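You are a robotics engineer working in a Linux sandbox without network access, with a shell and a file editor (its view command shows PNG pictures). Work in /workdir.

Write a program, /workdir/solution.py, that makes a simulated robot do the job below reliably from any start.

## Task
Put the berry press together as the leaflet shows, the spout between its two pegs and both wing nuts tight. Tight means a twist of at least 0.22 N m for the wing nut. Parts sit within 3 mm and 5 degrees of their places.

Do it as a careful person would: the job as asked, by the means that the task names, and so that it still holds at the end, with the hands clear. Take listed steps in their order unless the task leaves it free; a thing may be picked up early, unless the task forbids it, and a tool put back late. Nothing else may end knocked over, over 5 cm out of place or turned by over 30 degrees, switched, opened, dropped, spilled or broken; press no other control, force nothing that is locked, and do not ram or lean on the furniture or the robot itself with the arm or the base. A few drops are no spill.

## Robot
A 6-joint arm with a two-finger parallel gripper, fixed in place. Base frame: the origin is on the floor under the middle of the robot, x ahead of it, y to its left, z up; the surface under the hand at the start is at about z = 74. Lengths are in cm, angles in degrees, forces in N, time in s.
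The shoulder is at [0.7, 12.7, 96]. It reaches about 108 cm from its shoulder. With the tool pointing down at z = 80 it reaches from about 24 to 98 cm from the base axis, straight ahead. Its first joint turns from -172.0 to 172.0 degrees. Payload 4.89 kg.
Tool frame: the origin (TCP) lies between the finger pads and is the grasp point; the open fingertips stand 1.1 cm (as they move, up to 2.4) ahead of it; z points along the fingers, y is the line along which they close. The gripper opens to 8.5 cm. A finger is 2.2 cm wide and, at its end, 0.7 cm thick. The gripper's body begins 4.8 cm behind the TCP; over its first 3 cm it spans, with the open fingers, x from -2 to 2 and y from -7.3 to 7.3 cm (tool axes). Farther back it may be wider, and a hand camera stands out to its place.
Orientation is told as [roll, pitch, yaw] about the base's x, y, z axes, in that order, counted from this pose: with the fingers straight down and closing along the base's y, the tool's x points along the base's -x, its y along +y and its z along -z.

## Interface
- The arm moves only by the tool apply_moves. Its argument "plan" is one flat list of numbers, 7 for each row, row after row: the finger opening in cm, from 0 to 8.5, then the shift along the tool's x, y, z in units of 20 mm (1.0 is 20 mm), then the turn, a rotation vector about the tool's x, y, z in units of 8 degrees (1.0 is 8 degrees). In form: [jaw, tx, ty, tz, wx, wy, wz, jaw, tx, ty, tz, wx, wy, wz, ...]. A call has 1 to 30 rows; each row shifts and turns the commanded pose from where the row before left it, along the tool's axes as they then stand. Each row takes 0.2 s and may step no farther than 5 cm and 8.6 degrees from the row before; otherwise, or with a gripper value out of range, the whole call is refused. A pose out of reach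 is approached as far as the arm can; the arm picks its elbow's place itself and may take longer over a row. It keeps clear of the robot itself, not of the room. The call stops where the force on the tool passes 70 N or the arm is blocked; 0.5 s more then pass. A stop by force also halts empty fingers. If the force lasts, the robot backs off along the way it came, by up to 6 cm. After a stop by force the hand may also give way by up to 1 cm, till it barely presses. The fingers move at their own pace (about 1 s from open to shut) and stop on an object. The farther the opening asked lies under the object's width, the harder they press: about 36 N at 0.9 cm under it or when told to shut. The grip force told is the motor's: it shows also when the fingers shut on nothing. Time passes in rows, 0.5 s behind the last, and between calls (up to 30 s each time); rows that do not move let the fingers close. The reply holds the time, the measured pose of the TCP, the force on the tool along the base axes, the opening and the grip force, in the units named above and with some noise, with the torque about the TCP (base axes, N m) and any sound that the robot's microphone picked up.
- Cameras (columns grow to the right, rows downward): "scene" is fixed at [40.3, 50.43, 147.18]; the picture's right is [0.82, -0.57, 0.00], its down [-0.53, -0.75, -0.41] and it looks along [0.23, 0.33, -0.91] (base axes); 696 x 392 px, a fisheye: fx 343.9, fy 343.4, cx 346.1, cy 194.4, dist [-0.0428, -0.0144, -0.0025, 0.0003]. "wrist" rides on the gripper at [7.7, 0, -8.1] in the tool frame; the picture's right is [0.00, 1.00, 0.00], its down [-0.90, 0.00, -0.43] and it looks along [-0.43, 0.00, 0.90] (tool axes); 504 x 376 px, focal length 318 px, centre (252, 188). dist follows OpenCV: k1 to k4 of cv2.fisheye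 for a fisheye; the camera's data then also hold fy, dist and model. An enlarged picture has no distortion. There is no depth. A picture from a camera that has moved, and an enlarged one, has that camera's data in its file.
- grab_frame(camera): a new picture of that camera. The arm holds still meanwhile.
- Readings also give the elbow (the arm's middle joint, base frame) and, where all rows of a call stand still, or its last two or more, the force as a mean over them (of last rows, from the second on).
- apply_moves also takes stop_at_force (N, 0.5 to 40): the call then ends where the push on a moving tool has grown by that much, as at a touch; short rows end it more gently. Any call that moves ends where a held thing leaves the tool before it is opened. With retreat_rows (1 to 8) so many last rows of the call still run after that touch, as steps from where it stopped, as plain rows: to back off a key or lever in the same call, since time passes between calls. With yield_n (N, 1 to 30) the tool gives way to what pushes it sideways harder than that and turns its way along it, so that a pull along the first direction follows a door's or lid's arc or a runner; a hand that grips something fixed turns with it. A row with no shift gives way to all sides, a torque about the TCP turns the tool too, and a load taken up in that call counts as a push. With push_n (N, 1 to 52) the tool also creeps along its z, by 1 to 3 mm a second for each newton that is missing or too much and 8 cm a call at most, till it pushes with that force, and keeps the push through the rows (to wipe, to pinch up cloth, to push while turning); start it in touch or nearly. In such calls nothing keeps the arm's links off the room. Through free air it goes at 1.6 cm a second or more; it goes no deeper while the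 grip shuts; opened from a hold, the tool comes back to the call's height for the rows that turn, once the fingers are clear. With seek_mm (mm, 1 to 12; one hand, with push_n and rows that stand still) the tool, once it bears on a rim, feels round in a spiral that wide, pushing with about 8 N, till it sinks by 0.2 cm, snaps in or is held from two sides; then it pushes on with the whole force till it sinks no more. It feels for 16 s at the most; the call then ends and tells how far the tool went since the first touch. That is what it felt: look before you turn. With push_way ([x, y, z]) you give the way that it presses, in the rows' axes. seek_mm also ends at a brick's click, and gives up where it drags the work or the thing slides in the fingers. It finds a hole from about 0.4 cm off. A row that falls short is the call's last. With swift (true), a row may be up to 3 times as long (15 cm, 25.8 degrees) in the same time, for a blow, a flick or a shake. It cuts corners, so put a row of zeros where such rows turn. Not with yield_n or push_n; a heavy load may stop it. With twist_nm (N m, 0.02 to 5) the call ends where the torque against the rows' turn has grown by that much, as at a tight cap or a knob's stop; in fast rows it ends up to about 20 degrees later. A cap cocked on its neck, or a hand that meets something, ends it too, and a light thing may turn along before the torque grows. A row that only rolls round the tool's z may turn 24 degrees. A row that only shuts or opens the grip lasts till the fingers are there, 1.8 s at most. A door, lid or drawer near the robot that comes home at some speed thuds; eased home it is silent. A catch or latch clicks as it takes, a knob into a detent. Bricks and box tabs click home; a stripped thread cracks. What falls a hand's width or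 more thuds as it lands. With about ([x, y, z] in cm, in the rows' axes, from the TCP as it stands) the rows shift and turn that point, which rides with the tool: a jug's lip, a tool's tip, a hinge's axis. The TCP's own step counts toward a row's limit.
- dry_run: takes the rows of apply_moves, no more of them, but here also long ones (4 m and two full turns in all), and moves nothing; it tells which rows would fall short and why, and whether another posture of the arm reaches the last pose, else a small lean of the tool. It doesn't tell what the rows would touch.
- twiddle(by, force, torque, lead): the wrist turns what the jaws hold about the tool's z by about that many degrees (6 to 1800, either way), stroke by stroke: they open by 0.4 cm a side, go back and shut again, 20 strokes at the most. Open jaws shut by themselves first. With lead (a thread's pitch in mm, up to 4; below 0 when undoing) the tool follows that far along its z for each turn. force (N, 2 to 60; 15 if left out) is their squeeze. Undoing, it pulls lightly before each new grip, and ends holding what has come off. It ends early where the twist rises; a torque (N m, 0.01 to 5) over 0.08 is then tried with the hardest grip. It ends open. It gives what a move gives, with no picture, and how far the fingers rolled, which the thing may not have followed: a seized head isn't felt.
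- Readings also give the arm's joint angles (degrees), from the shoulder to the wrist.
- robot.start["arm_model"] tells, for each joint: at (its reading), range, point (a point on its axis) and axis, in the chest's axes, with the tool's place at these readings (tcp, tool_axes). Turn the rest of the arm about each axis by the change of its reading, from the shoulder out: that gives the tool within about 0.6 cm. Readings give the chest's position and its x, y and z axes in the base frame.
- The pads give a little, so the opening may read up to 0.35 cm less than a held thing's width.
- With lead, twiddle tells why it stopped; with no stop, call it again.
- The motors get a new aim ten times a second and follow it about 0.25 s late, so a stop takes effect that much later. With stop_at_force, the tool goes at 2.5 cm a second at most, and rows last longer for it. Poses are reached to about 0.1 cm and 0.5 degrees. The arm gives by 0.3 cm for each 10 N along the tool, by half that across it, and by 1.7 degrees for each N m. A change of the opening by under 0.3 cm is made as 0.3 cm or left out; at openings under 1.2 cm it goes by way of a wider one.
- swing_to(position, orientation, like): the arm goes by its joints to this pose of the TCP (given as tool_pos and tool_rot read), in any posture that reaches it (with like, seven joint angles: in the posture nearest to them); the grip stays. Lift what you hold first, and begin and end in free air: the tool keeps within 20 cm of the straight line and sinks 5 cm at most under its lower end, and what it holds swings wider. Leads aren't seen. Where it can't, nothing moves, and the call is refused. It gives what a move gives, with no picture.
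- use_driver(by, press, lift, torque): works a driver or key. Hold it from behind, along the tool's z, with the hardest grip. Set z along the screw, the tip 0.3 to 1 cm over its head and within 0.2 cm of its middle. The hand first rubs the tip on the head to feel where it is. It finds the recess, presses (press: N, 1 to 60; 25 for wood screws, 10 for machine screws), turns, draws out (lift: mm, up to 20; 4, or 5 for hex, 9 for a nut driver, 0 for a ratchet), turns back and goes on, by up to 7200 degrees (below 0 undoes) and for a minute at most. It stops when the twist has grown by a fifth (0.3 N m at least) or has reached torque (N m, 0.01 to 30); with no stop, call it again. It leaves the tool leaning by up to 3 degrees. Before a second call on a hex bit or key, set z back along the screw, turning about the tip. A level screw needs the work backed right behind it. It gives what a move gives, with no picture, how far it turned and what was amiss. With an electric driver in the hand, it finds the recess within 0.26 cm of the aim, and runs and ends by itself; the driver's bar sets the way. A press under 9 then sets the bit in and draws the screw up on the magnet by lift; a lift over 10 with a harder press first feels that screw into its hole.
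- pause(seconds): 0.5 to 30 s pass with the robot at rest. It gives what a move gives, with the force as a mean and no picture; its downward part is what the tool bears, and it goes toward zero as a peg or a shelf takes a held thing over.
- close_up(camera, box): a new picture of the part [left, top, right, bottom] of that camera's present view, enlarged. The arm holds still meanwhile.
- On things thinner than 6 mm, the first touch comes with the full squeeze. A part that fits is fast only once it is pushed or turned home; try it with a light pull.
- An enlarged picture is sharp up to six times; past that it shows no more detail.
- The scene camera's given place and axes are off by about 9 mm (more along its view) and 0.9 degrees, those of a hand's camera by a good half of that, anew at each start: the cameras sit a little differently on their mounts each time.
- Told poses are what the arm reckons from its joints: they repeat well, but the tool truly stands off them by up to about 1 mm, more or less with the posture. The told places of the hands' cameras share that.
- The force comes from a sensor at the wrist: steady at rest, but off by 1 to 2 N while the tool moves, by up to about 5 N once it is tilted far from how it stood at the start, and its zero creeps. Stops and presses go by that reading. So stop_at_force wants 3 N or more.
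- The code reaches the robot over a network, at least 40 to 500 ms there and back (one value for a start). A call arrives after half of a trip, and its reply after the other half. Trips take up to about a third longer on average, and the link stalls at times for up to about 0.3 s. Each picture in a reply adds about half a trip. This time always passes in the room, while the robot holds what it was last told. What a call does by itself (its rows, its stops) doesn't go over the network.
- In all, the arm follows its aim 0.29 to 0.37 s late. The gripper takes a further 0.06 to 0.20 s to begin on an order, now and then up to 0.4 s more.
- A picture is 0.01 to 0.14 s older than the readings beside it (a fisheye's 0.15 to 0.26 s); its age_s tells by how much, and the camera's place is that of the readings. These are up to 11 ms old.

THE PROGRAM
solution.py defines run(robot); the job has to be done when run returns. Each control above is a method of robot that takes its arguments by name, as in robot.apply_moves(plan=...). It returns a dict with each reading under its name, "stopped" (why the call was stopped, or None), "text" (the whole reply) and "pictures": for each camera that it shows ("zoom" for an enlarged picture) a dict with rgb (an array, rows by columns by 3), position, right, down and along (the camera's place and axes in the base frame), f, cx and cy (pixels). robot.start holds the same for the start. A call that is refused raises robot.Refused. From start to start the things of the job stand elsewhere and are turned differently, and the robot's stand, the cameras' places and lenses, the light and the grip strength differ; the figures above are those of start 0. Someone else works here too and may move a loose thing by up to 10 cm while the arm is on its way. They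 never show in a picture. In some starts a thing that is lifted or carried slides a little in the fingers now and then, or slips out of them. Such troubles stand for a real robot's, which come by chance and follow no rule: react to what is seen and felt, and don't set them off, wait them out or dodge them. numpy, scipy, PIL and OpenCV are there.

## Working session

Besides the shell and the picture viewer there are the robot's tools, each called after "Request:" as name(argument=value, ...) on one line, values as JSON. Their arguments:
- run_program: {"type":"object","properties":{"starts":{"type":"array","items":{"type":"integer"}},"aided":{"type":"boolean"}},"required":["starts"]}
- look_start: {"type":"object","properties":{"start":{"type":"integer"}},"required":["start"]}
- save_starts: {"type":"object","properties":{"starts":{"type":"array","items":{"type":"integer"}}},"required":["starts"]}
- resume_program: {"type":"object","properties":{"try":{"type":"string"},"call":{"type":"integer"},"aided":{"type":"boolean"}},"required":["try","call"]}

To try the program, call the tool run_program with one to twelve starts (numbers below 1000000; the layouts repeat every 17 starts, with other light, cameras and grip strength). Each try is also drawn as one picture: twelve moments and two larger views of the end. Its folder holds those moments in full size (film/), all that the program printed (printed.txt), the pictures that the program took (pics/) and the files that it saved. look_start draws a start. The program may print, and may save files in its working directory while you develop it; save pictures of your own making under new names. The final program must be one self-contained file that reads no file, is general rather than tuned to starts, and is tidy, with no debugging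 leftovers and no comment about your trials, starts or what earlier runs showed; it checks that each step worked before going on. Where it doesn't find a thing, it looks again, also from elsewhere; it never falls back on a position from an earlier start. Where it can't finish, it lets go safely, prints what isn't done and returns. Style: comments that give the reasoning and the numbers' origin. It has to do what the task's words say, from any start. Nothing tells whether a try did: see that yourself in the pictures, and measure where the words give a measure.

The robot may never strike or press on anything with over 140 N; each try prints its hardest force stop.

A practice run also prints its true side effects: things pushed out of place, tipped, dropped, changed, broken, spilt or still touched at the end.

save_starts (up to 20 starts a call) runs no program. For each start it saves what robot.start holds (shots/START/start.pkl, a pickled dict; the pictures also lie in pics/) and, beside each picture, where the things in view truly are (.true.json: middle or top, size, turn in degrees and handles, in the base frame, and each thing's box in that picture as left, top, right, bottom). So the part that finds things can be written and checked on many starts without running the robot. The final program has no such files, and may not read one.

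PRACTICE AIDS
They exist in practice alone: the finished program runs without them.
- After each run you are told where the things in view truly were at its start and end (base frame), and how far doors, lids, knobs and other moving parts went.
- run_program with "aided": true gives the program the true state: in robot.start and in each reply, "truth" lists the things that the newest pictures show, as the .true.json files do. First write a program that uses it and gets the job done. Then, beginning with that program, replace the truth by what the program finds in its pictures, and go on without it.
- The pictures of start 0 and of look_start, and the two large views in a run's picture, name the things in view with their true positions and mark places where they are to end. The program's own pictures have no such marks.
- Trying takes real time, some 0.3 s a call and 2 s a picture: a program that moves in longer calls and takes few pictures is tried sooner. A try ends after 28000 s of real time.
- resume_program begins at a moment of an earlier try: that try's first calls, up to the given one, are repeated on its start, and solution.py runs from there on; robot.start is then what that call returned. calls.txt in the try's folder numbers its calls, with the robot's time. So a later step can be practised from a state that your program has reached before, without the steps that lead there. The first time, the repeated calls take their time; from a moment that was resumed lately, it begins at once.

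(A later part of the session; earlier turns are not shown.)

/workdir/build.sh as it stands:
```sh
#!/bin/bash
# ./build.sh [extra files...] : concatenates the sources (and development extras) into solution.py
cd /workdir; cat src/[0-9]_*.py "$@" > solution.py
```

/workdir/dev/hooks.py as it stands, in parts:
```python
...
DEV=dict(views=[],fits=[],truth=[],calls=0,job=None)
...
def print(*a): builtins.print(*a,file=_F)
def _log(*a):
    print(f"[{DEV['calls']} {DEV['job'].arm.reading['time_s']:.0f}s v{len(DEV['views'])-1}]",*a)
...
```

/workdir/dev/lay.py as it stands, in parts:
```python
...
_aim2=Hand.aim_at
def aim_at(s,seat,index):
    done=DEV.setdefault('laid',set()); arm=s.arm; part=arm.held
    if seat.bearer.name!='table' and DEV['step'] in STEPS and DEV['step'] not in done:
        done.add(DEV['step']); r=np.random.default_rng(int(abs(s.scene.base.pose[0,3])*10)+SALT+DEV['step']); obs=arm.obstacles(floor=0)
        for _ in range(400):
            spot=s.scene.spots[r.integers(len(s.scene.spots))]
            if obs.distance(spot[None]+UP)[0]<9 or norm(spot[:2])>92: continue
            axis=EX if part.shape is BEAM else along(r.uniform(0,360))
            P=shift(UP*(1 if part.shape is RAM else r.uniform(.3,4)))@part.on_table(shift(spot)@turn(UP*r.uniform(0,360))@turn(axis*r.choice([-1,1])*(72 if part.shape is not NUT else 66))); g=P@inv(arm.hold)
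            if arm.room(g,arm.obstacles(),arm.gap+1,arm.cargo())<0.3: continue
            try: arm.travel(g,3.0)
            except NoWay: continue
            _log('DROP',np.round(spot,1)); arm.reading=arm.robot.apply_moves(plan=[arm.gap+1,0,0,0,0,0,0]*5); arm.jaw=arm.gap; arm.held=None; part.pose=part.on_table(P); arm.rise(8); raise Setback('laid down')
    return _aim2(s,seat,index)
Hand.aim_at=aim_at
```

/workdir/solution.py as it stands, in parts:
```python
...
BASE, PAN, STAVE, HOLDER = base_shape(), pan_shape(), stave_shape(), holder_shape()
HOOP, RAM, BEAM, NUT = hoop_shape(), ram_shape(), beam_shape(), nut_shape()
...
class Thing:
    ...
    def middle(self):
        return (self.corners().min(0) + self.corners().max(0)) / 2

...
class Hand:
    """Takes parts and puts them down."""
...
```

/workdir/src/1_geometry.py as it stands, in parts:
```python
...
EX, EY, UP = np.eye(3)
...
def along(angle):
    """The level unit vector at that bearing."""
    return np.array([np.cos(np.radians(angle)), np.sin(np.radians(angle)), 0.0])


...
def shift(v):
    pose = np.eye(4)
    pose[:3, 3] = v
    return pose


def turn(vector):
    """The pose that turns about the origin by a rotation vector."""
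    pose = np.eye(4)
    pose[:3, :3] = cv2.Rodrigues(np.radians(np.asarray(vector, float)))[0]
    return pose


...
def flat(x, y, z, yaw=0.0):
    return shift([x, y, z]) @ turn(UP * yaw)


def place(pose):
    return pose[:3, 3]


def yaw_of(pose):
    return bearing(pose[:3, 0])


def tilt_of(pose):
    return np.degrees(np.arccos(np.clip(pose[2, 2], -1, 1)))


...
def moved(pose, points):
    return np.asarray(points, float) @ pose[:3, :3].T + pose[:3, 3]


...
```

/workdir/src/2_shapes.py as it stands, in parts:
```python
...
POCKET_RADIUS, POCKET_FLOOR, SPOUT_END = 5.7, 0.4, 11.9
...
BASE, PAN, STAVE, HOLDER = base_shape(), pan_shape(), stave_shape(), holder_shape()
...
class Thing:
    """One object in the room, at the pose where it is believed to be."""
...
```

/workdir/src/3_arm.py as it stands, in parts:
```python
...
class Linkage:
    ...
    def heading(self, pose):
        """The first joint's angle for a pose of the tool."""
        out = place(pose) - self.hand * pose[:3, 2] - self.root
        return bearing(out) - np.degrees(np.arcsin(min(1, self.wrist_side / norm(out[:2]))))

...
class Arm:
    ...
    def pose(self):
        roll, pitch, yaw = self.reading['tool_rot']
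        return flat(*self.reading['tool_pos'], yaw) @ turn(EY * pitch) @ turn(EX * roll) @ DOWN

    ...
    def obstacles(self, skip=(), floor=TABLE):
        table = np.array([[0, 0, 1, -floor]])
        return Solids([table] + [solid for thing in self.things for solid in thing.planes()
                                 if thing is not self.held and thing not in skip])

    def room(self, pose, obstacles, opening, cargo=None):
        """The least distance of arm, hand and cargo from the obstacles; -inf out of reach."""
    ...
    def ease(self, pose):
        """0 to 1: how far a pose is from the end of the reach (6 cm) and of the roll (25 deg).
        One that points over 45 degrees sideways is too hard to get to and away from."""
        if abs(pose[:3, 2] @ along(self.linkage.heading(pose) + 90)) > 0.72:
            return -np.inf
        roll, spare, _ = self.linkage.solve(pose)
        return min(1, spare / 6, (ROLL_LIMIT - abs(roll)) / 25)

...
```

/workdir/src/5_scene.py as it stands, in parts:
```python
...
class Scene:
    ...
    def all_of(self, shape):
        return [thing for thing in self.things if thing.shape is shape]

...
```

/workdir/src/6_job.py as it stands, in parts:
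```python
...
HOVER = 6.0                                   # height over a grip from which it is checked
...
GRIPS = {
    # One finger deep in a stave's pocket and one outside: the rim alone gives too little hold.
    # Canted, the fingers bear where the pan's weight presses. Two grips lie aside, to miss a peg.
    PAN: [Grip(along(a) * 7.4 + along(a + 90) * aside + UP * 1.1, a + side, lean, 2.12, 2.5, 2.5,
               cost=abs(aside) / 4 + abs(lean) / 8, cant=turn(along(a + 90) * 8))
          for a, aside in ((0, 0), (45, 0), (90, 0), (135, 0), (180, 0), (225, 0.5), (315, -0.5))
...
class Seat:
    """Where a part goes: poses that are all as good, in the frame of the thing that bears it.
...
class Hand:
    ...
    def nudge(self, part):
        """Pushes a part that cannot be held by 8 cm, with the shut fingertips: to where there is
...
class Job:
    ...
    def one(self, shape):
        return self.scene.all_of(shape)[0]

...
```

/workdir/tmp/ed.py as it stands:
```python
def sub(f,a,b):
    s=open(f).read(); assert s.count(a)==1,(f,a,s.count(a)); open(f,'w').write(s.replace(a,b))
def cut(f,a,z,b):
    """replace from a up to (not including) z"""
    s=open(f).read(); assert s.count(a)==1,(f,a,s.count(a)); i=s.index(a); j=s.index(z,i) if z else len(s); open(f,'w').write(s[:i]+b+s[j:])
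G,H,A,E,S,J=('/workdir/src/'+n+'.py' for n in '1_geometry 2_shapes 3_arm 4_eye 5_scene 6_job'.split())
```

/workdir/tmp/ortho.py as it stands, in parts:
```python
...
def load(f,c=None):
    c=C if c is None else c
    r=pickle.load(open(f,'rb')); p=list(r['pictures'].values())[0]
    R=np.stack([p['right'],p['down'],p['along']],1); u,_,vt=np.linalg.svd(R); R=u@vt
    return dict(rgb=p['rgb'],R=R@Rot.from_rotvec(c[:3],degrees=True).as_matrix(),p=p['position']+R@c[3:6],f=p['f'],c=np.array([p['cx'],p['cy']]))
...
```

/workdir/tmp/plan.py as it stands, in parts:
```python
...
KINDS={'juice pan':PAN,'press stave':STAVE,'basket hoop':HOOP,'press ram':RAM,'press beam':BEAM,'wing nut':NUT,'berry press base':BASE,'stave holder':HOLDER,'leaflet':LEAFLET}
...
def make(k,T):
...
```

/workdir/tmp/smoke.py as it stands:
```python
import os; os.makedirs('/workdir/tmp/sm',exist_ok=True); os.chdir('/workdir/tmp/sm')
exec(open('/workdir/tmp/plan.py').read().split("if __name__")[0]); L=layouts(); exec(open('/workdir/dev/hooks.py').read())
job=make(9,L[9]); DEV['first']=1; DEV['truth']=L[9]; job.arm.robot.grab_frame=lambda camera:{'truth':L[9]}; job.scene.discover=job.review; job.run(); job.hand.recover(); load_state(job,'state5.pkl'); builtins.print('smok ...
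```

```bash
cd /workdir/tmp && cat > e93.py <<'E'
from ed import *
sub(A,'''        One that points over 45 degrees sideways is too hard to get to and away from."""
        if abs(pose[:3, 2] @ along(self.linkage.heading(pose) + 90)) > 0.72:
''','''        One that points over 45 degrees sideways or back is too hard to get to and away from."""
        ahead, left, _ = moved(turn(-UP * self.linkage.heading(pose)), pose[:3, 2])
        if np.hypot(min(ahead, 0), left) > 0.72:
''')
E
python3 e93.py; export OMP_NUM_THREADS=1 OPENBLAS_NUM_THREADS=1; timeout 400 python3 mc_ram.py 1 8 2>&1 | grep -E "^disc|FAIL" | cut -c1-200
```

```text
disc 1 186 of 192
   103 r89 stem-33 gap15.0 FAIL there is no way to hold the ra side 0.057 at [ 86.20627807 -20.69138923 106.17430307] z [ 0.28429712 -0.06823752 -0.95630476] 
   108 r74 stem-65 gap11.2 FAIL there is no clear way for the  side 0.413 at [54.70345993 60.08457902 81.75935174] z [-0.70649055  0.02951439 -0.70710678] 3.2/-45/0.1
   108 r85 stem24 gap8.2 FAIL there is no way to hold the ra side 0.011 at [ 79.79367294  42.38603822 107.57014474] z [ 0.07697035  0.0408863  -0.9961947 ] 
   109 r71 stem-45 gap9.7 FAIL there is no clear way for the  side 0.358 at [44.79542468 65.90107801 81.75935174] z [-0.69087589 -0.15063369 -0.70710678] 3.2/-45/-1.2
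   113 r92 stem-7 gap15.2 FAIL there is no clear way for the  side -0.006 at [72.93911707 65.38376675 87.64236742] z [ 0.24597826  0.17297015 -0.95371695] 1.9/0/-0.4
   122 r109 stem-94 gap21.2 FAIL there is no way to hold the ra side 0.048 at [ 49.09835804  84.14107419 103.58818333] z [ 0.24434117  0.41873352 -0.87461971] 
```

```bash
cd /workdir && mkdir -p bak/086 && cp src/*.py bak/086/ && cat > dev/cfg.py <<'E'
STEPS,SALT={4,12,13,14},5
_mh=Hand.make_handy
def make_handy(s,part,seat):
    done=DEV.setdefault('nudged',set())
    if part.shape in (STAVE,NUT,BEAM) and DEV['step'] not in done:
        done.add(DEV['step']); _log('NUDGE',part.name,np.round(part.middle(),1)); s.nudge(part); _log('NUDGED to',np.round(part.middle(),1)); return
    return _mh(s,part,seat)
Hand.make_handy=make_handy
E
./build.sh dev/hooks.py && python3 tmp/smoke.py | tail -3; awk 'length>100' src/*.py; ./build.sh dev/hooks.py dev/lay.py dev/cfg.py; python3 -m py_compile solution.py; cat ov.sh
```

```text
smoke ok 5446
#!/bin/bash
# ./ov.sh RUN: one line a start
for d in /workdir/runs/$1_start*; do echo -n "${d##*start}: "; grep -oE "Setback.*|GAUGE.*|stopped .* short|PUSHED|Not done.{20}|The press is|CRASH" $d/dev.txt | sed -E 's/Setback: (the )?//; s/ out of the fingers//; s/GAUGE seen/G/; s/ felt /\//; s/\.$//' | uniq -c | sed -E 's/^ +1 //; s/^ +//' | tr '\n' ';'; echo -n " staves:"; awk '/STEP 12 /,0' $d/dev.txt | grep -oE " s[0-9]+\(" | sort -u | wc -l; done
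```

Request:
run_program(starts=[126,127,128,129], aided=true)

```text
start 126: the program ran to its end; ended at 2909 s after 1491 calls; force stops 0; side effects: none; picture: runs/086_start126/film.png
truly, at the start (base frame, cm): juice pan middle [72.6, 18.5, 75.4], turned -41.0 degrees; press stave middle [20.6, 48.7, 80.3], turned 47.0 degrees; press stave middle [24.2, 45.3, 80.3], turned 47.0 degrees; press stave middle [27.9, 41.8, 80.3], turned 47.0 degrees; press stave middle [31.5, 38.4, 80.3], turned 47.0 degrees; press stave middle [25.3, 53.7, 80.3], turned 47.0 degrees; press stave middle [28.9, 50.2, 80.3], turned 47.0 degrees; press stave middle [32.6, 46.8, 80.3], turned 47.0 degrees; press stave middle [36.2, 43.3, 80.3], turned 47.0 degrees; basket hoop middle [46.7, 61.0, 75.1], turned 97.0 degrees; press ram middle [36.8, 78.5, 80.0], turned 151.0 degrees; press beam middle [82.3, 10.2, 75.1], turned 46.0 degrees; wing nut middle [73.5, -7.8, 75.2], turned -164.0 degrees; wing nut middle [98.9, 13.0, 75.2], turned 37.0 degrees; stave holder middle [28.4, 46.0, 75.4], turned -43.0 degrees; berry press base middle [55.1, 36.1, 84.8], turned -45.0 degrees
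truly, at the end (base frame, cm): juice pan middle [53.9, 34.8, 78.0], turned -45.0 degrees; press stave middle [51.2, 32.0, 82.5], turned 135.0 degrees; press stave middle [49.5, 36.1, 82.5], turned 90.0 degrees; press stave middle [60.9, 36.1, 82.5], turned -89.0 degrees; press stave middle [55.2, 30.3, 82.5], turned 0.0 degrees; press stave middle [55.2, 41.7, 82.5], turned 0.0 degrees; press stave middle [59.2, 40.1, 82.5], turned 136.0 degrees; basket hoop middle [55.3, 36.1, 87.1], turned 46.0 degrees; press ram middle [55.3, 36.1, 84.8], turned 64.0 degrees; press beam middle [55.2, 36.1, 91.9], turned 135.0 degrees; wing nut middle [47.8, 43.4, 94.2], turned 118.0 degrees; wing nut middle [62.5, 28.7, 94.2], turned -93.0 degrees; berry press base middle [55.2, 36.1, 84.8], turned -45.0 degrees; leaflet middle [85.0, 51.8, 87.3], turned -43.0 degrees

start 127: the program ran to its end; ended at 2133 s after 1191 calls; force stops 0; side effects: none; picture: runs/086_start127/film.png
truly, at the start (base frame, cm): juice pan middle [82.8, 24.1, 75.4], turned -46.0 degrees; press stave middle [36.9, 56.9, 80.3], turned 36.0 degrees; press stave middle [39.8, 52.9, 80.3], turned 36.0 degrees; press stave middle [42.7, 48.8, 80.3], turned 36.0 degrees; press stave middle [45.6, 44.8, 80.3], turned 36.0 degrees; press stave middle [42.4, 60.9, 80.3], turned 36.0 degrees; press stave middle [45.3, 56.9, 80.3], turned 36.0 degrees; press stave middle [48.2, 52.8, 80.3], turned 36.0 degrees; press stave middle [51.1, 48.8, 80.3], turned 36.0 degrees; basket hoop middle [58.0, 67.7, 75.1], turned -101.0 degrees; press ram middle [27.7, 69.9, 80.0], turned -103.0 degrees; press beam middle [94.6, 14.8, 75.1], turned 42.0 degrees; wing nut middle [75.8, -10.8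, 75.2], turned 96.0 degrees; wing nut middle [103.0, 13.6, 75.2], turned -78.0 degrees
truly, at the end (base frame, cm): juice pan middle [64.5, 38.3, 78.0], turned -45.0 degrees; press stave middle [61.8, 35.5, 82.5], turned 135.0 degrees; press stave middle [60.1, 39.5, 82.5], turned 90.0 degrees; press stave middle [71.5, 39.5, 82.5], turned -90.0 degrees; press stave middle [61.7, 43.6, 82.5], turned -135.0 degrees; press stave middle [65.9, 33.8, 82.5], turned 0.0 degrees; press stave middle [65.8, 45.3, 82.5], turned 0.0 degrees; press stave middle [69.8, 43.6, 82.5], turned -45.0 degrees; press stave middle [69.8, 35.5, 82.5], turned 45.0 degrees; basket hoop middle [65.7, 39.5, 87.1], turned 180.0 degrees; press ram middle [65.7, 39.5, 84.8], turned 47.0 degrees; press beam middle [65.7, 39.5, 91.9], turned -45.0 degrees; wing nut middle [58.4, 46.9, 94.2], turned -102.0 degrees; wing nut middle [73.1, 32.2, 94.2], turned -43.0 degrees; berry press base middle [65.8, 39.6, 84.8], turned -45.0 degrees

start 128: the program ran to its end; ended at 376 s after 194 calls; force stops 0; side effects: bp stave3 is still touched; picture: runs/086_start128/film.png
truly, at the start (base frame, cm): juice pan middle [83.8, -57.9, 75.4], turned 176.0 degrees; press stave middle [57.9, 6.4, 80.3], turned 7.0 degrees; press stave middle [58.5, 1.4, 80.3], turned 7.0 degrees; press stave middle [59.2, -3.5, 80.3], turned 7.0 degrees; press stave middle [59.9, -8.5, 80.3], turned 7.0 degrees; press stave middle [64.6, 7.3, 80.3], turned 7.0 degrees; press stave middle [65.3, 2.3, 80.3], turned 7.0 degrees; press stave middle [65.9, -2.6, 80.3], turned 7.0 degrees; press stave middle [66.6, -7.6, 80.3], turned 7.0 degrees; basket hoop middle [95.7, -2.6, 75.1], turned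 -160.0 degrees; press ram middle [79.9, 18.0, 80.0], turned -123.0 degrees; press beam middle [54.1, -63.9, 75.1], turned -109.0 degrees; wing nut middle [64.2, -64.8, 75.2], turned -141.0 degrees; wing nut middle [74.4, -76.3, 75.2], turned 177.0 degrees; stave holder middle [62.2, -0.6, 75.4], turned -83.0 degrees
truly, at the end (base frame, cm): juice pan middle [72.7, -28.6, 78.0], turned -89.0 degrees; press stave middle [57.9, 6.4, 80.3], turned 7.0 degrees; press stave middle [58.5, 1.4, 80.3], turned 7.0 degrees; press stave middle [59.2, -3.5, 80.3], turned 7.0 degrees; press stave middle [74.6, -28.5, 86.4], turned 91.0 degrees; press stave middle [64.6, 7.3, 80.3], turned 7.0 degrees; press stave middle [65.3, 2.3, 80.3], turned 7.0 degrees; press stave middle [65.9, -2.6, 80.3], turned 7.0 degrees; press stave middle [74.5, -34.2, 82.5], turned -180.0 degrees; basket hoop middle [95.7, -2.6, 75.1], turned -160.0 degrees; press ram middle [79.9, 18.0, 80.0], turned -123.0 degrees; press beam middle [54.1, -63.9, 75.1], turned -109.0 degrees; wing nut middle [64.2, -64.8, 75.2], turned -141.0 degrees; wing nut middle [74.4, -76.3, 75.2], turned 177.0 degrees; berry press base middle [74.5, -28.5, 84.8], turned -90.0 degrees; stave holder middle [62.2, -0.6, 75.4], turned -83.0 degrees
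CRASH seat, index, 0.05)
    ~~~~~~~~~~~^^^^^^^^^^^^^^^^^^^
TypeError: aim_at() takes 3 positional arguments but 4 were given

start 129: the program ran to its end; ended at 723 s after 407 calls; force stops 0; side effects: none; picture: runs/086_start129/film.png
truly, at the start (base frame, cm): juice pan middle [86.7, 6.7, 75.4], turned -38.0 degrees; press stave middle [31.9, 39.0, 80.3], turned 40.0 degrees; press stave middle [35.1, 35.1, 80.3], turned 40.0 degrees; press stave middle [38.3, 31.3, 80.3], turned 40.0 degrees; press stave middle [41.5, 27.5, 80.3], turned 40.0 degrees; press stave middle [37.1, 43.3, 80.3], turned 40.0 degrees; press stave middle [40.3, 39.5, 80.3], turned 40.0 degrees; press stave middle [43.5, 35.7, 80.3], turned 40.0 degrees; press stave middle [46.7, 31.8, 80.3], turned 40.0 degrees; basket hoop middle [54.0, 49.6, 75.1], turned 53.0 degrees; press ram middle [26.7, 51.5, 80.0], turned -100.0 degrees; press beam middle [58.9, -1.0, 75.1], turned -56.0 degrees; wing nut middle [92.9, -15.9, 75.2], turned 88.0 degrees; wing nut middle [98.4, -11.2, 75.2], turned 169.0 degrees; berry press base middle [65.8, 25.5, 84.8], turned -45.0 degrees; stave holder middle [39.3, 35.4, 75.4], turned -50.0 degrees
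truly, at the end (base frame, cm): juice pan middle [64.5, 24.2, 78.0], turned -45.0 degrees; press stave middle [31.9, 39.0, 80.3], turned 40.0 degrees; press stave middle [35.1, 35.1, 80.3], turned 40.0 degrees; press stave middle [38.3, 31.3, 80.3], turned 40.0 degrees; press stave middle [61.7, 29.5, 82.5], turned 45.0 degrees; press stave middle [37.1, 43.3, 80.3], turned 40.0 degrees; press stave middle [40.3, 39.5, 80.3], turned 40.0 degrees; press stave middle [69.8, 29.5, 82.5], turned 135.0 degrees; press stave middle [69.9, 21.5, 82.5], turned -135.0 degrees; basket hoop middle [54.0, 49.6, 75.1], turned 53.0 degrees; press ram middle [26.7, 51.5, 80.0], turned -100.0 degrees; press beam middle [58.9, -1.0, 75.1], turned -56.0 degrees; wing nut middle [92.9, -15.9, 75.2], turned 88.0 degrees; wing nut middle [98.4, -11.2, 75.2], turned 169.0 degrees; stave holder middle [39.3, 35.4, 75.4], turned -50.0 degrees; berry press base middle [65.8, 25.5, 84.8], turned -45.0 degrees
```

```bash
cd /workdir && sed -i 's/def aim_at(s,seat,index):/def aim_at(s,seat,index,*a):/; s/return _aim2(s,seat,index)/return _aim2(s,seat,index,*a)/' dev/lay.py; for s in 126 127 129; do echo == $s; grep -E "DROP|NUDGE|Setback|fallen\?|make_handy|Not done|CRASH|The press|AROUND|Error" runs/086_start$s/dev.txt | sed -E 's/ [0-9]+s v/ v/' | cut -c1-150 | head -42; done
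```

```text
== 126
[167 v36] DROP [77.1 24.7 74. ]
Setback: laid down.
[171 v36] AROUND [('beam', 82.3, 10.2, 75.1, 46.0, 0), ('stave', 77.1, 19.7, 75.9, -89.0, 90)]
[203 v47]   fallen? True [77.  25.3 75.9] err(0.06,0.08,0.06 w7.4 t89.4/90)
[203 v47] NUDGE stave [77.2 19.8 76. ]
Setback: the fingers met something beside the stave.
[211 v47] AROUND [('stave', 77.1, 19.7, 75.9, 1.0, 90)]
[243 v58]   fallen? True [77.  25.3 75.9] err(0.07,0.07,0.06 w89.9 t89.4/90)
[243 v58] make_handy stave
[286 v67]   fallen? True [74.  20.1 74. ] err(0.00,0.06,0.01 w0.2 t0.2/0)
[752 v120] DROP [77.1 24.7 74. ]
Setback: laid down.
[756 v120] AROUND [('beam', 82.3, 10.2, 75.1, 46.0, 0), ('ram', 74.9, 13.7, 77.3, -18.0, 107)]
[785 v129]   fallen? True [75.1 19.5 79.2] err(0.07,0.09,0.15 w0.0 t107.3/107)
[785 v129] make_handy ram
[830 v138]   fallen? True [73.9 20.1 74. ] err(0.03,0.05,0.01 w-0.0 t0.1/0)
[902 v150] DROP [64.4 14.2 74. ]
Setback: laid down.
[906 v150] AROUND [('beam', 63.6, 15.1, 75.1, -130.0, 0)]
[935 v159]   fallen? True [63.6 15.2 74.1] err(0.03,0.13,0.06 w0.1 t0.8/0)
[988 v168] DROP [86.3  2.7 74. ]
Setback: laid down.
[992 v168] AROUND [('nut', 87.9, -2.2, 75.0, -161.0, 90)]
[1021 v177]   fallen? True [87.5 -0.9 75.1] err(0.02,0.12,0.04 w0.4 t91.1/90)
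[1021 v177] NUDGE wing nut [88.2 -2.2 75.1]
[1027 v177] NUDGED to [80.4 -0.1 75.1]
[1046 v183]   fallen? True [81.1  1.6 75.1] err(0.10,0.06,0.04 w-0.4 t90.8/90)
[1046 v183] make_handy wing nut
[1087 v192]   fallen? True [77.2 14.3 74. ] err(0.08,0.10,0.03 w0.2 t0.5/0)
The press is together and both wing nuts are tight.
== 127
[159 v36] DROP [84.  25.2 74. ]
Setback: laid down.
[163 v36] AROUND [('stave', 81.5, 20.7, 74.5, 148.0, 90)]
[196 v47]   fallen? True [84.3 25.3 74.5] err(-0.09,-0.08,0.04 w-0.1 t89.8/90)
[196 v47] NUDGE stave [81.4 20.6 74.5]
[202 v47] NUDGED to [74.5 16.6 74.5]
[221 v53]   fallen? True [79.  25.3 74.5] err(-0.04,-0.13,0.04 w-0.2 t89.9/90)
[221 v53] make_handy stave
[262 v62]   fallen? True [70.5 14.3 74. ] err(-0.06,-0.07,0.01 w-0.7 t0.2/0)
[540 v106] DROP [27.8 69.8 74. ]
Setback: laid down.
[544 v106] AROUND [('ram', 19.4, 60.9, 77.3, 122.0, 107)]
[572 v115]   fallen? True [24.4 63.7 79.3] err(0.07,-0.10,0.18 w-0.0 t107.3/107)
[572 v115] make_handy ram
[616 v124]   fallen? True [27.8 69.8 74. ] err(0.07,-0.06,0.01 w0.0 t0.1/0)
[668 v133] DROP [85.1  1.9 74. ]
Setback: laid down.
[672 v133] AROUND [('beam', 84.6, 0.0, 75.1, -8.0, 0)]
[700 v142]   fallen? True [84.5 -0.  74. ] err(-0.08,-0.04,0.04 w-0.2 t0.4/0)
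[756 v151] DROP [58.1 67.6 74. ]
Setback: laid down.
[760 v151] AROUND [('nut', 59.2, 73.7, 74.9, -171.0, 129)]
[789 v160]   fallen? True [59.3 72.7 75.7] err(-0.02,-0.10,0.05 w-0.8 t129.7/129)
[789 v160] NUDGE wing nut [59.1 73.4 75.3]
[795 v160] NUDGED to [55.1 66.5 75.3]
[814 v166]   fallen? True [58.3 67.1 75.2] err(-0.02,-0.12,0.11 w0.5 t92.1/90)
[814 v166] make_handy wing nut
[861 v175]   fallen? True [27.9 69.9 74. ] err(0.07,-0.03,0.04 w0.1 t0.7/0)
The press is together and both wing nuts are tight.
== 129
[164 v36] DROP [79.3  4.8 74. ]
Setback: laid down.
[168 v36] AROUND [('stave', 78.7, -0.2, 74.5, -169.0, 90)]
[200 v47]   fallen? True [77.5  5.2 74.5] err(-0.09,-0.03,0.05 w0.1 t89.8/90)
[200 v47] NUDGE stave [78.6 -0.2 74.6]
[206 v47] NUDGED to [74.6 -7.2 74.6]
[225 v53]   fallen? True [74.1  2.8 74.6] err(-0.09,-0.02,0.09 w-0.6 t89.8/90)
[225 v53] make_handy stave
[267 v62]   fallen? True [78.7 -6.3 74. ] err(-0.02,-0.07,0.01 w-0.0 t0.3/0)
[295 v66] NUDGE stave [38.2 31.2 80.3]
Setback: there is no way to hold the stave.
[298 v66] AROUND [('pan', 64.5, 24.2, 78.0, -45.0, 0), ('stave', 61.7, 29.5, 82.5, 45.0, 0), ('stave', 69.8, 29.5, 82.5, 135.0, 0), ('stave', 69.9, 21
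[313 v71] make_handy stave
Setback: there is no way to hold the stave.
[315 v71] AROUND [('holder', 39.3, 35.4, 75.4, -50.0, 0), ('stave', 31.9, 39.0, 80.3, 40.0, 0), ('stave', 35.1, 35.1, 80.3, 40.0, 0), ('stave', 38.3, 
[328 v76] make_handy stave
Setback: there is no way to hold the stave.
[330 v76] AROUND [('holder', 39.3, 35.4, 75.4, -50.0, 0), ('stave', 31.9, 39.0, 80.3, 40.0, 0), ('stave', 35.1, 35.1, 80.3, 40.0, 0), ('stave', 38.3, 
[343 v81] make_handy stave
Setback: there is no way to hold the stave.
[345 v81] AROUND [('holder', 39.3, 35.4, 75.4, -50.0, 0), ('stave', 31.9, 39.0, 80.3, 40.0, 0), ('stave', 35.1, 35.1, 80.3, 40.0, 0), ('stave', 38.3, 
[358 v86] make_handy stave
Setback: there is no way to hold the stave.
[360 v86] AROUND [('holder', 39.3, 35.4, 75.4, -50.0, 0), ('stave', 31.9, 39.0, 80.3, 40.0, 0), ('stave', 35.1, 35.1, 80.3, 40.0, 0), ('stave', 38.3, 
[373 v91] make_handy stave
Setback: there is no way to hold the stave.
[375 v91] AROUND [('holder', 39.3, 35.4, 75.4, -50.0, 0), ('stave', 31.9, 39.0, 80.3, 40.0, 0), ('stave', 35.1, 35.1, 80.3, 40.0, 0), ('stave', 38.3, 
[388 v96] make_handy stave
Setback: there is no way to hold the stave.
[390 v96] AROUND [('holder', 39.3, 35.4, 75.4, -50.0, 0), ('stave', 31.9, 39.0, 80.3, 40.0, 0), ('stave', 35.1, 35.1, 80.3, 40.0, 0), ('stave', 38.3, 
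[403 v101] make_handy stave
Setback: there is no way to hold the stave.
[405 v101] AROUND [('holder', 39.3, 35.4, 75.4, -50.0, 0), ('stave', 31.9, 39.0, 80.3, 40.0, 0), ('stave', 35.1, 35.1, 80.3, 40.0, 0), ('stave', 38.3,
Not done: stand the staves in, put the hoop on, put the ram in, put the beam on, run the wing nuts on, tighten the wing nuts, see that every part is i
```

```bash
cd /workdir && awk '/\[267 /,/\[298 /' runs/086_start129/dev.txt | tail -22 | cut -c1-170; cd tmp; cat > d2.py <<'E'
from plan import *
import plan
np.set_printoptions(precision=2)
dn='/workdir/runs/086_start129'; d=pickle.load(open(dn+'/state5.pkl','rb')); st=pickle.load(open(dn+'/log.pkl','rb'))['start']; T=pickle.load(open('/workdir/runs/083_start122/truth0.pkl','rb'))
class F2(Fake):
    def __init__(s,k): s.start=st; s.P=None; s.gap=8.5; s.t=0; s.calls=0
plan.Fake=F2
job=make(0,T); sc=job.scene; arm=job.arm
sc.things[:]=[Thing(n,KINDS[k],p) for n,k,p in d['things']]; TT=sc.things
sc.press=[TT[i] for i in d['press']]; sc.stock=[TT[i] for i in d['stock']]; sc.spots=d['spots']; sc.base,sc.holder=sc.all_of(BASE)+sc.all_of(HOLDER)
pan=job.one(PAN); angle=45; middle = along(angle) * POCKET_RADIUS + UP * POCKET_FLOOR
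seat = Seat(pan, [flat(*middle, angle + side) for side in (90, -90)], 2.3, 6)
print(arm.linkage.root,[(t.name,place(t.pose),round(tilt_of(t.pose))) for t in sc.press])
part=sc.stock[0]; ob=arm.obstacles([part],floor=0)
for g in GRIPS[STAVE][::2]:
    print(g.kind,np.array([arm.room(part.pose@shift(UP*h)@g.pose,ob,g.before) for h in (0,HOVER)]),np.array([arm.room(seat.pose(i,z)@g.pose,ob,g.after) for i in (0,1) for z in (0,4.5)]))
E
python3 d2.py
```

```text
[267 493s v62]   fit86 stave 0.36 by [-0.  0.  0.] [ 0.  0. -0.] err(-0.08,-0.05,0.00 w-0.0 t0.0/0)
[267 493s v62]   fit87 stave 0.36 by [0. 0. 0.] [ 0.  0. -0.] err(-0.09,-0.11,0.00 w-0.0 t0.0/0)
[267 493s v62]   fallen? True [78.7 -6.3 74. ] err(-0.02,-0.07,0.01 w-0.0 t0.3/0)
[267 493s v62] take stave
[271 506s v63]   fit88 stave 0.94 by [0.01 0.05 0.  ] [-0.   0.  -0.4] err(-0.01,-0.02,0.01 w-0.4 t0.3/0)
[281 520s v63]   grip (1.0, 0, 0) cost 0.0 at [78.6 -6.3 88.2]
[281 520s v63] put 0
[281 520s v63] aim_at 0
[287 538s v65]   fit89 stave 0.95 by [ 0.02 -0.   -0.07] [ 0.1 -0.7 -0. ] err(-0.09,0.08,-0.10 w-0.2 t0.9/0)
[287 538s v65]   fit90 stave 0.96 by [0.05 0.   0.04] [0.  0.2 0. ] err(-0.07,0.06,-0.06 w-0.2 t0.7/0)
[287 538s v65]   fit91 pan 0.88 by [0.03 0.02 0.05] [-0.   0.  -0.2] err(-0.02,-0.00,0.08 w-0.2 t0.2/0)
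[287 538s v65]   load [0.7, -1.1, -0.3] 34.7 0.99
[292 543s v65]    > stopped in row 12: FORCE [69.79, 29.48, 87.33] [0.1, -0.8, 0.9] 0.01 0.99
[292 546s v65]   SHORT stave -0.08
[295 550s v66]   fit92 stave 0.91 by [-0.    0.01  0.  ] [ 0.2 -0.  -0.1] err(0.01,-0.03,0.08 w-0.2 t0.1/0)
[295 550s v66]   COLOUR stave 1 0.90
[295 550s v66]   placed? stave True [0.01 0.   0.  ] 0.1
[295 550s v66] ==== STEP 5 fit_stave 45
[295 550s v66] NUDGE stave [38.2 31.2 80.3]
Setback: there is no way to hold the stave.
[295 550s v66] recover
[298 552s v66] AROUND [('pan', 64.5, 24.2, 78.0, -45.0, 0), ('stave', 61.7, 29.5, 82.5, 45.0, 0), ('stave', 69.8, 29.5, 82.5, 135.0, 0), ('stave', 69.9, 21.5, 82.5, -135.
[ 6.  0. 96.] [('base', array([65.73, 25.44, 74.01]), 0), ('pan', array([65.76, 25.47, 76.67]), 0), ('stave', array([69.85, 21.49, 77.06]), 0), ('stave', array([61.73, 29.5 , 77.07]), 0), ('stave', array([69.8 , 29.48, 77.08]), 0)]
(1.0, 0, -15) [-0.36  2.69] [ 0.57  1.37 -0.45  1.4 ]
(1.0, 0, 15) [-0.64  2.69] [-0.45  1.4   0.57  1.37]
(1.0, 18, 0) [-0.23  2.62] [ 1.1   1.31 -0.72  1.31]
(1.0, 0, -15) [-0.36  3.59] [ 0.9   2.27 -0.45  2.27]
(1.0, 0, 15) [-0.47  3.59] [-0.45  2.27  0.9   2.27]
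(1.0, 18, 0) [-0.23  3.52] [ 1.1   2.21 -0.06  2.21]
(3.8, 9, -15) [-0.96  2.78] [-1.16  1.46 -1.05  0.9 ]
(3.8, 9, 15) [-0.92  2.78] [-1.05  0.9  -1.16  1.46]
(3.8, 27, 0) [-0.74  2.72] [-1.06  0.93 -1.06  0.93]
(3.8, 9, -15) [-0.71  3.68] [-1.04  1.8  -1.04  0.93]
(3.8, 9, 15) [-0.92  3.68] [-1.04  0.93 -1.04  1.8 ]
(3.8, 27, 0) [-0.74  3.62] [-1.06  1.13 -1.06  1.13]
```

```bash
cd /workdir/tmp; cat >> d2.py <<'E'
for t in TT:
    if t.shape is not STAVE: print(t.name,place(t.pose),round(yaw_of(t.pose)))
for t in sc.stock: print(place(t.pose),round(yaw_of(t.pose)),round(tilt_of(t.pose)))
for k in (1,4):
    d=pickle.load(open(dn+f'/state{k}.pkl','rb')); print([(n,place(p)[:2]) for n,_,p in d['things'] if n!='stave'])
E
python3 d2.py | tail -16; awk '/STEP 1 /{exit} {print}' ../runs/086_start129/dev.txt | cut -c1-170
```

```text
base [65.73 25.44 74.01] -45
pan [65.76 25.47 76.67] -45
stave holder [39.24 35.32 74.  ] 130
hoop [53.96 49.51 74.  ] 8
ram [41.46 31.35 74.  ] 0
beam [58.89 -1.05 74.  ] 124
wing nut [ 92.82 -15.9   74.  ] -93
wing nut [ 98.31 -11.25  74.  ] 169
leaflet [81.27 49.57 74.  ] -43
[38.24 31.22 74.8 ] -140 0
[40.23 39.42 74.8 ] -140 0
[35.02 35.05 74.8 ] -140 0
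[37.02 43.25 74.8 ] -140 0
[31.81 38.89 74.8 ] -140 0
[('base', array([65.68, 25.41])), ('pan', array([87.74,  8.14])), ('stave holder', array([39.21, 35.31])), ('hoop', array([53.96, 49.51])), ('ram', array([41.46, 31.35])), ('beam', array([58.89, -1.05])), ('wing nut', array([ 92.82, -15.9 ])), ('wing nut', array([ 98.31, -11.25])), ('leaflet', array([81.27, 49.57]))]
[('base', array([65.73, 25.42])), ('pan', array([65.76, 25.45])), ('stave holder', array([39.21, 35.35])), ('hoop', array([53.96, 49.51])), ('ram', array([41.46, 31.35])), ('beam', array([58.89, -1.05])), ('wing nut', array([ 92.82, -15.9 ])), ('wing nut', array([ 98.31, -11.25])), ('leaflet', array([81.27, 49.57]))]
[0 0s v-1] ==== STEP 0 discover
[0 0s v-1] survey 0
[38 48s v11] calibrate
[56 84s v17]   base err(-0.12,-0.09,0.00 w0.0 t0.0/0) [-0.21 -0.98 -0.76] [-0.34  0.38 -0.51]
[56 84s v17]   fit0 pan 0.68 by [-1.26  0.34  0.  ] [  0.    0.  -36.4] err(-0.03,-0.01,0.02 w1.6 t0.0/0)
[56 84s v17]   fit1 stave holder+ 0.82 by [-0.94 -0.64  0.  ] [0.  0.  2.1] 
[56 84s v17]   fit2 hoop 0.88 by [-0.89 -0.44  0.  ] [0. 0. 8.] err(-0.04,-0.09,0.05 w-0.0 t0.0/0)
[56 84s v17]   fit3 ram 0.39 by [-0.54  0.9   0.  ] [ 0.  0. -0.] err(14.76,-20.15,0.00 w-0.0 t0.0/0)
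[56 84s v17]   fit4 beam 0.91 by [-0.99  0.37  0.  ] [0.  0.  1.5] err(-0.01,-0.05,0.00 w0.5 t0.0/0)
[56 84s v17]   fit5 wing nut 0.67 by [-0.48  0.35  0.  ] [  0.    0.  170.7] err(-0.08,-0.00,0.02 w-1.3 t0.0/0)
[56 84s v17]   fit6 wing nut 0.64 by [-0.59  0.1   0.  ] [  0.    0.  145.3] err(-0.09,-0.05,0.02 w0.3 t0.0/0)
[56 84s v17]   fit7 leaflet 0.84 by [-1.81 -1.45  0.  ] [0.  0.  0.8] 
```

```bash
cd /workdir; sed -n 30,163p src/4_eye.py; sed -n 370,424p src/4_eye.py; cd tmp; python3 lg.py 086_start129 4 0.6 v0 v1 v2 v11 v10 v9 v8 v3
```

```text
        local = moved(inv(self.told @ mount), points)
        return local[..., :2] / np.maximum(local[..., 2:], 0.1) * self.focal + self.centre

    def colour(self, name):
        """How much each pixel looks like a material, judged against the grey of the table.

        In the logs of red/green and green/blue, the paint lies near (-0.4, 0.3), the wood near
        (0.35, 0.35), brass near (0.4, 1.0), the pan's rim near (-0.1, -0.5), and the red wall,
        which must count as none of them, near (0.7, 0.15).
        """
        if self.colours is None:
            logs = np.log(cv2.GaussianBlur(self.image, (0, 0), 0.7) + 8)
            a, b, light = logs[..., 0] - logs[..., 1], logs[..., 1] - logs[..., 2], logs[..., 1]
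            grey = (np.abs(a) < 0.2) & (np.abs(b) < 0.2) & (light > 4)
            if grey.mean() > 0.2:
                a, b = a - np.median(a[grey]), b - np.median(b[grey])
            self.colours = {
                'green': ramp(b - a, 0.25, 0.5) * ramp(-a, 0.08, 0.2),
                'wood': (ramp(a + b, 0.25, 0.45) * ramp(b - 0.35 * a, 0, 0.08)
                         * ramp(a, 0.05, 0.15) * ramp(b, 0.9, 0.7)),
                'yellowish': ramp(b - 1.05 * a, -0.02, 0.02),     # the holder, but not the staves
                'brass': ramp(b, 0.45, 0.8),
                'pale brass': ramp(b - 1.4 * np.abs(a), 0.03, 0.1) * ramp(b, 0.15, 0.3),
                'blue': ramp(-b, 0.1, 0.35),
                'white': ramp(light, 4.6, 5.55) * ramp(np.hypot(a, b), 0.3, 0.1)}
        return self.colours[name]

    def cover(self, things, mount):
        """For each pixel, the top of the highest of the things' solids that it shows, or 0."""
        cover = np.zeros(self.image.shape[:2], np.float32)
        solids = [moved(thing.pose, corners) for thing in things for corners in thing.shape.corners]
        for corners in sorted(solids, key=lambda corners: corners[:, 2].max()):
            pixels = np.round(self.project(corners, mount)).astype(np.int32)
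            cv2.fillConvexPoly(cover, cv2.convexHull(pixels), corners[:, 2].max())
        return cover


class Outline:
    """Where a view shows a thing's colour, apart from what the other known things explain."""

    def __init__(self, view, thing, things, mount):
        self.view, self.mount, colour = view, mount, COLOURS[thing.shape]
        others = [other for other in things + [view.fingers] if other is not thing]
        holder = [other for other in others if other.shape is HOLDER and thing.shape is STAVE]
        alike = [other for other in others
                 if COLOURS.get(other.shape, colour) == colour and other not in holder]
        brush = np.ones((2 * int(view.focal / 120) + 1,) * 2, np.uint8)     # half a degree each way
        self.cover, alike, holder = (cv2.dilate(view.cover(group, mount), brush)
                                     for group in (others, alike, holder))
        self.cover[alike > 0] = 10 * TABLE
        shown = view.colour(colour) * (alike == 0) * (1 - (holder > 0) * view.colour('yellowish'))
        if thing.shape is NUT:                # from afar, the table's grey runs into its few pixels
            shown = np.maximum(shown, view.colour('pale brass') * (self.cover == 0))
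        bare = np.uint8(cv2.blur(shown, (3, 3)) < 0.4)
        self.away = cv2.distanceTransform(bare, cv2.DIST_L2, 3).clip(0, 1e3) / view.focal

    def votes(self, clouds, slack):
        """For clouds of points: 1 where a point lies on the colour, down to -1 where it lies
        more than slack off, and 0 where it can't be seen; and how large each cloud looks."""
        pixels = self.view.project(clouds, self.mount)
        sight = moved(inv(self.view.told), clouds)
        depth = norm(sight)
        votes = 2 / (1 + (lookup(self.away, pixels) * depth / slack) ** 2) - 1
        votes *= clouds[..., 2] > lookup(self.cover, pixels, 10 * TABLE) - 0.2
        u, v, _ = (unit(sight) - unit(sight).mean(1, keepdims=True)).T * depth.mean(1)
        return votes, np.sqrt(np.abs(u.var(0) * v.var(0) - (u * v).mean(0) ** 2))


class Eye:
    def __init__(self, arm):
        self.arm, self.things = arm, arm.things
        self.mount = np.eye(4)                # from the camera's told pose to its true one
        self.random = np.random.default_rng(0)
        self.wide = None

    def snap(self):
        self.wide = self.view_of(self.arm.robot.grab_frame(camera='wrist'), 'wrist')
        return self.wide

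    def zoom(self, points, margin=1.0):
        """A picture of the points, enlarged as far as they allow."""
        wide = self.wide                      # any earlier picture tells how the camera sits
        points = moved(wide.tool @ inv(self.arm.pose), points)
        pixels = wide.project(points, self.mount)
        pad = margin * wide.focal / np.median(norm(points - place(wide.told)))
        low, high = (np.clip(p, 0, wide.size) for p in (pixels.min(0) - pad, pixels.max(0) + pad))
        share = max(((high - low) / wide.size).max(), 1 / 6)     # sharp up to six times
        if share > 0.85:
            return self.snap()
        corner = np.clip((low + high - share * wide.size) / 2, 0, (1 - share) * wide.size)
        box = [int(v) for v in (*corner, *(corner + share * wide.size))]
        return self.view_of(self.arm.robot.close_up(camera='wrist', box=box), 'zoom')

    def view_of(self, reply, name):
        return View(reply['pictures'][name], self.arm.pose, self.arm.gap)

    # ----- rough places, by colour

    def search(self, views, pattern, middle, reach, count=1, floor=TABLE):
        """The best places for a pattern on the table within reach of the middle.

        Each layer of the pattern is compared with a level cut through the room at its height,
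        as the views show it on average. So what lies higher or lower than the part, such as
        a table's legs, is smeared and scores badly. Gives pairs of a score and a pose.
        """
        size = max(np.abs(points).max() for _, _, points, _ in pattern.layers)
        cell = max(0.35, size / 32)
        half, ticks = int(size * 1.42 / cell) + 1, np.arange(-reach - size, reach + size, cell)
        x, y = np.meshgrid(middle[0] + ticks, middle[1] + ticks)
        masks = [np.float32(view.cover([view.fingers], self.mount) == 0) for view in views]
        cuts = {}
        for colour, height in {layer[:2] for layer in pattern.layers}:
            grid, total, seen = np.dstack([x, y, 0 * x + floor + height]), 0, 0
            for view, mask in zip(views, masks):
                pixels = view.project(grid, self.mount)
                total = total + lookup(view.colour(colour) * mask, pixels)
                seen = seen + lookup(mask, pixels)
            cuts[colour, height] = (total + 0.03) / (seen + 0.1)    # unseen counts as 0.3
        scores = []
        for yaw in pattern.yaws:
            kernels = {key: np.zeros((2 * half + 1,) * 2, np.float32) for key in cuts}
            for colour, height, points, weight in pattern.layers:
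                cells = np.round(points @ turn(UP * yaw)[:2, :2].T / cell).astype(int) + half
                np.add.at(kernels[colour, height], tuple(cells.T[::-1]), weight / len(points))
            scores.append(sum(cv2.filter2D(cuts[key], -1, kernels[key]) for key in cuts))
        best, yaws = np.max(scores, 0), np.argmax(scores, 0)
        best[(np.hypot(x - middle[0], y - middle[1]) > reach) | (np.hypot(x, y) > 125)] = -1
        found = []
        for _ in range(count):
            k = np.unravel_index(best.argmax(), best.shape)
            found.append((best[k], flat(x[k], y[k], floor, pattern.yaws[yaws[k]])))
            best[np.hypot(x - x[k], y - y[k]) < size] = -1
        return found

    """Where a part shows its colour (positive weights) and where not, at some heights.

    The search tries the yaws. Colour leaves some doubt, so the edges are then fitted from
    each of the variants, which are poses of the part in the pattern's frame.
    """

    def __init__(self, yaws, variants, *layers):
        self.yaws, self.variants = list(yaws), variants
        self.layers = [(colour, height, np.array(points), weight)
                       for colour, height, points, weight in layers]


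def turns(period=360, step=360):
    return [turn(UP * yaw) for yaw in range(0, period, step)]


def ring(*radii):
    return [along(a)[:2] * r for r in radii for a in np.arange(0, 360, 20 / max(r, 1))]


def patch(half_x, half_y, x=0.0, y=0.0):
    return list(product(x + np.linspace(-half_x, half_x, int(4 * half_x) + 2),
                        y + np.linspace(-half_y, half_y, int(4 * half_y) + 2)))


def border(half_x, half_y):
    return [(x, y) for x, y in patch(half_x, half_y) if min(half_x - abs(x), half_y - abs(y)) < 0.6]


PATTERNS = {
    BASE: Pattern(range(0, 180, 4), turns(), ('green', 1.6, patch(12.2, 9.2), 0.5),
                  ('green', 1.6, border(12.2, 9.2), 0.5), ('green', 1.6, border(14, 11), -1)),
    PAN: Pattern([0], turns(360, 15),             # the rim is thin, so it shows faintly
                 ('blue', 2.85, ring(8.03), 4), ('blue', 2.85, ring(6.8, 9.2), -4)),
    HOOP: Pattern([0], turns(45, 9), ('green', 1.5, ring(5.8, 6.3), 1),
                  ('green', 1.5, ring(2, 4), -0.5), ('green', 1.5, ring(8), -0.5)),
    RAM: Pattern([0], turns(), ('wood', 1.0, ring(2, 3.5, 4.5), 0.6),
                 ('wood', 1.0, ring(6, 6.5), -1), ('wood', 6.0, ring(0.5, 1.2), 0.2),
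                 ('wood', 11.0, ring(0.5, 1.2), 0.2)),
    BEAM: Pattern(range(0, 180, 3), [shift(EX * x) for x in (0, -2.4, -1.2, 1.2, 2.4)],
                  ('wood', 1.1, patch(12.2, 1.6), 1), ('wood', 1.1, border(13.8, 3.2), -1)),
    NUT: Pattern(range(0, 180, 12), turns(180, 20), ('brass', 0.8, ring(0.8), 0.75),
                 ('brass', 1.6, patch(0.4, 0, 1.7) + patch(0.4, 0, -1.7), 0.5),
                 ('brass', 0.8, ring(3.5), -1.25)),
    HOLDER: Pattern(range(0, 180, 4), turns(), ('wood', 0.8, patch(9.2, 5.7), 0.5),
                    ('wood', 0.8, border(9.2, 5.7), 0.5), ('wood', 0.8, border(10.8, 7.3), -1)),
    LEAFLET: Pattern(range(0, 360, 4), turns(),   # a white card with three dark drawings
                     *(('white', 4.6, patch(2.5, 0.5, x, 2.3), 0.2) for x in (-18, 0, 18)),
                     ('white', 4.6, patch(2.5, 0.5, -10, 2.3) + patch(3, 0.5, 10, 2.3), -0.6),
                     ('white', 4.6, patch(0.6, 0.5, -23, 2.3) + patch(0.6, 0.5, 23, 2.3), -0.2),
                     ('white', 19, patch(0.6, 0.3, -19.8, 9.6) + patch(0.6, 0.3, 19.8, 9.6), 0.4),
                     ('white', 19, [(-15.3, 9.6), (-23, 9.6), (23, 9.6)], -0.3)),
}
```

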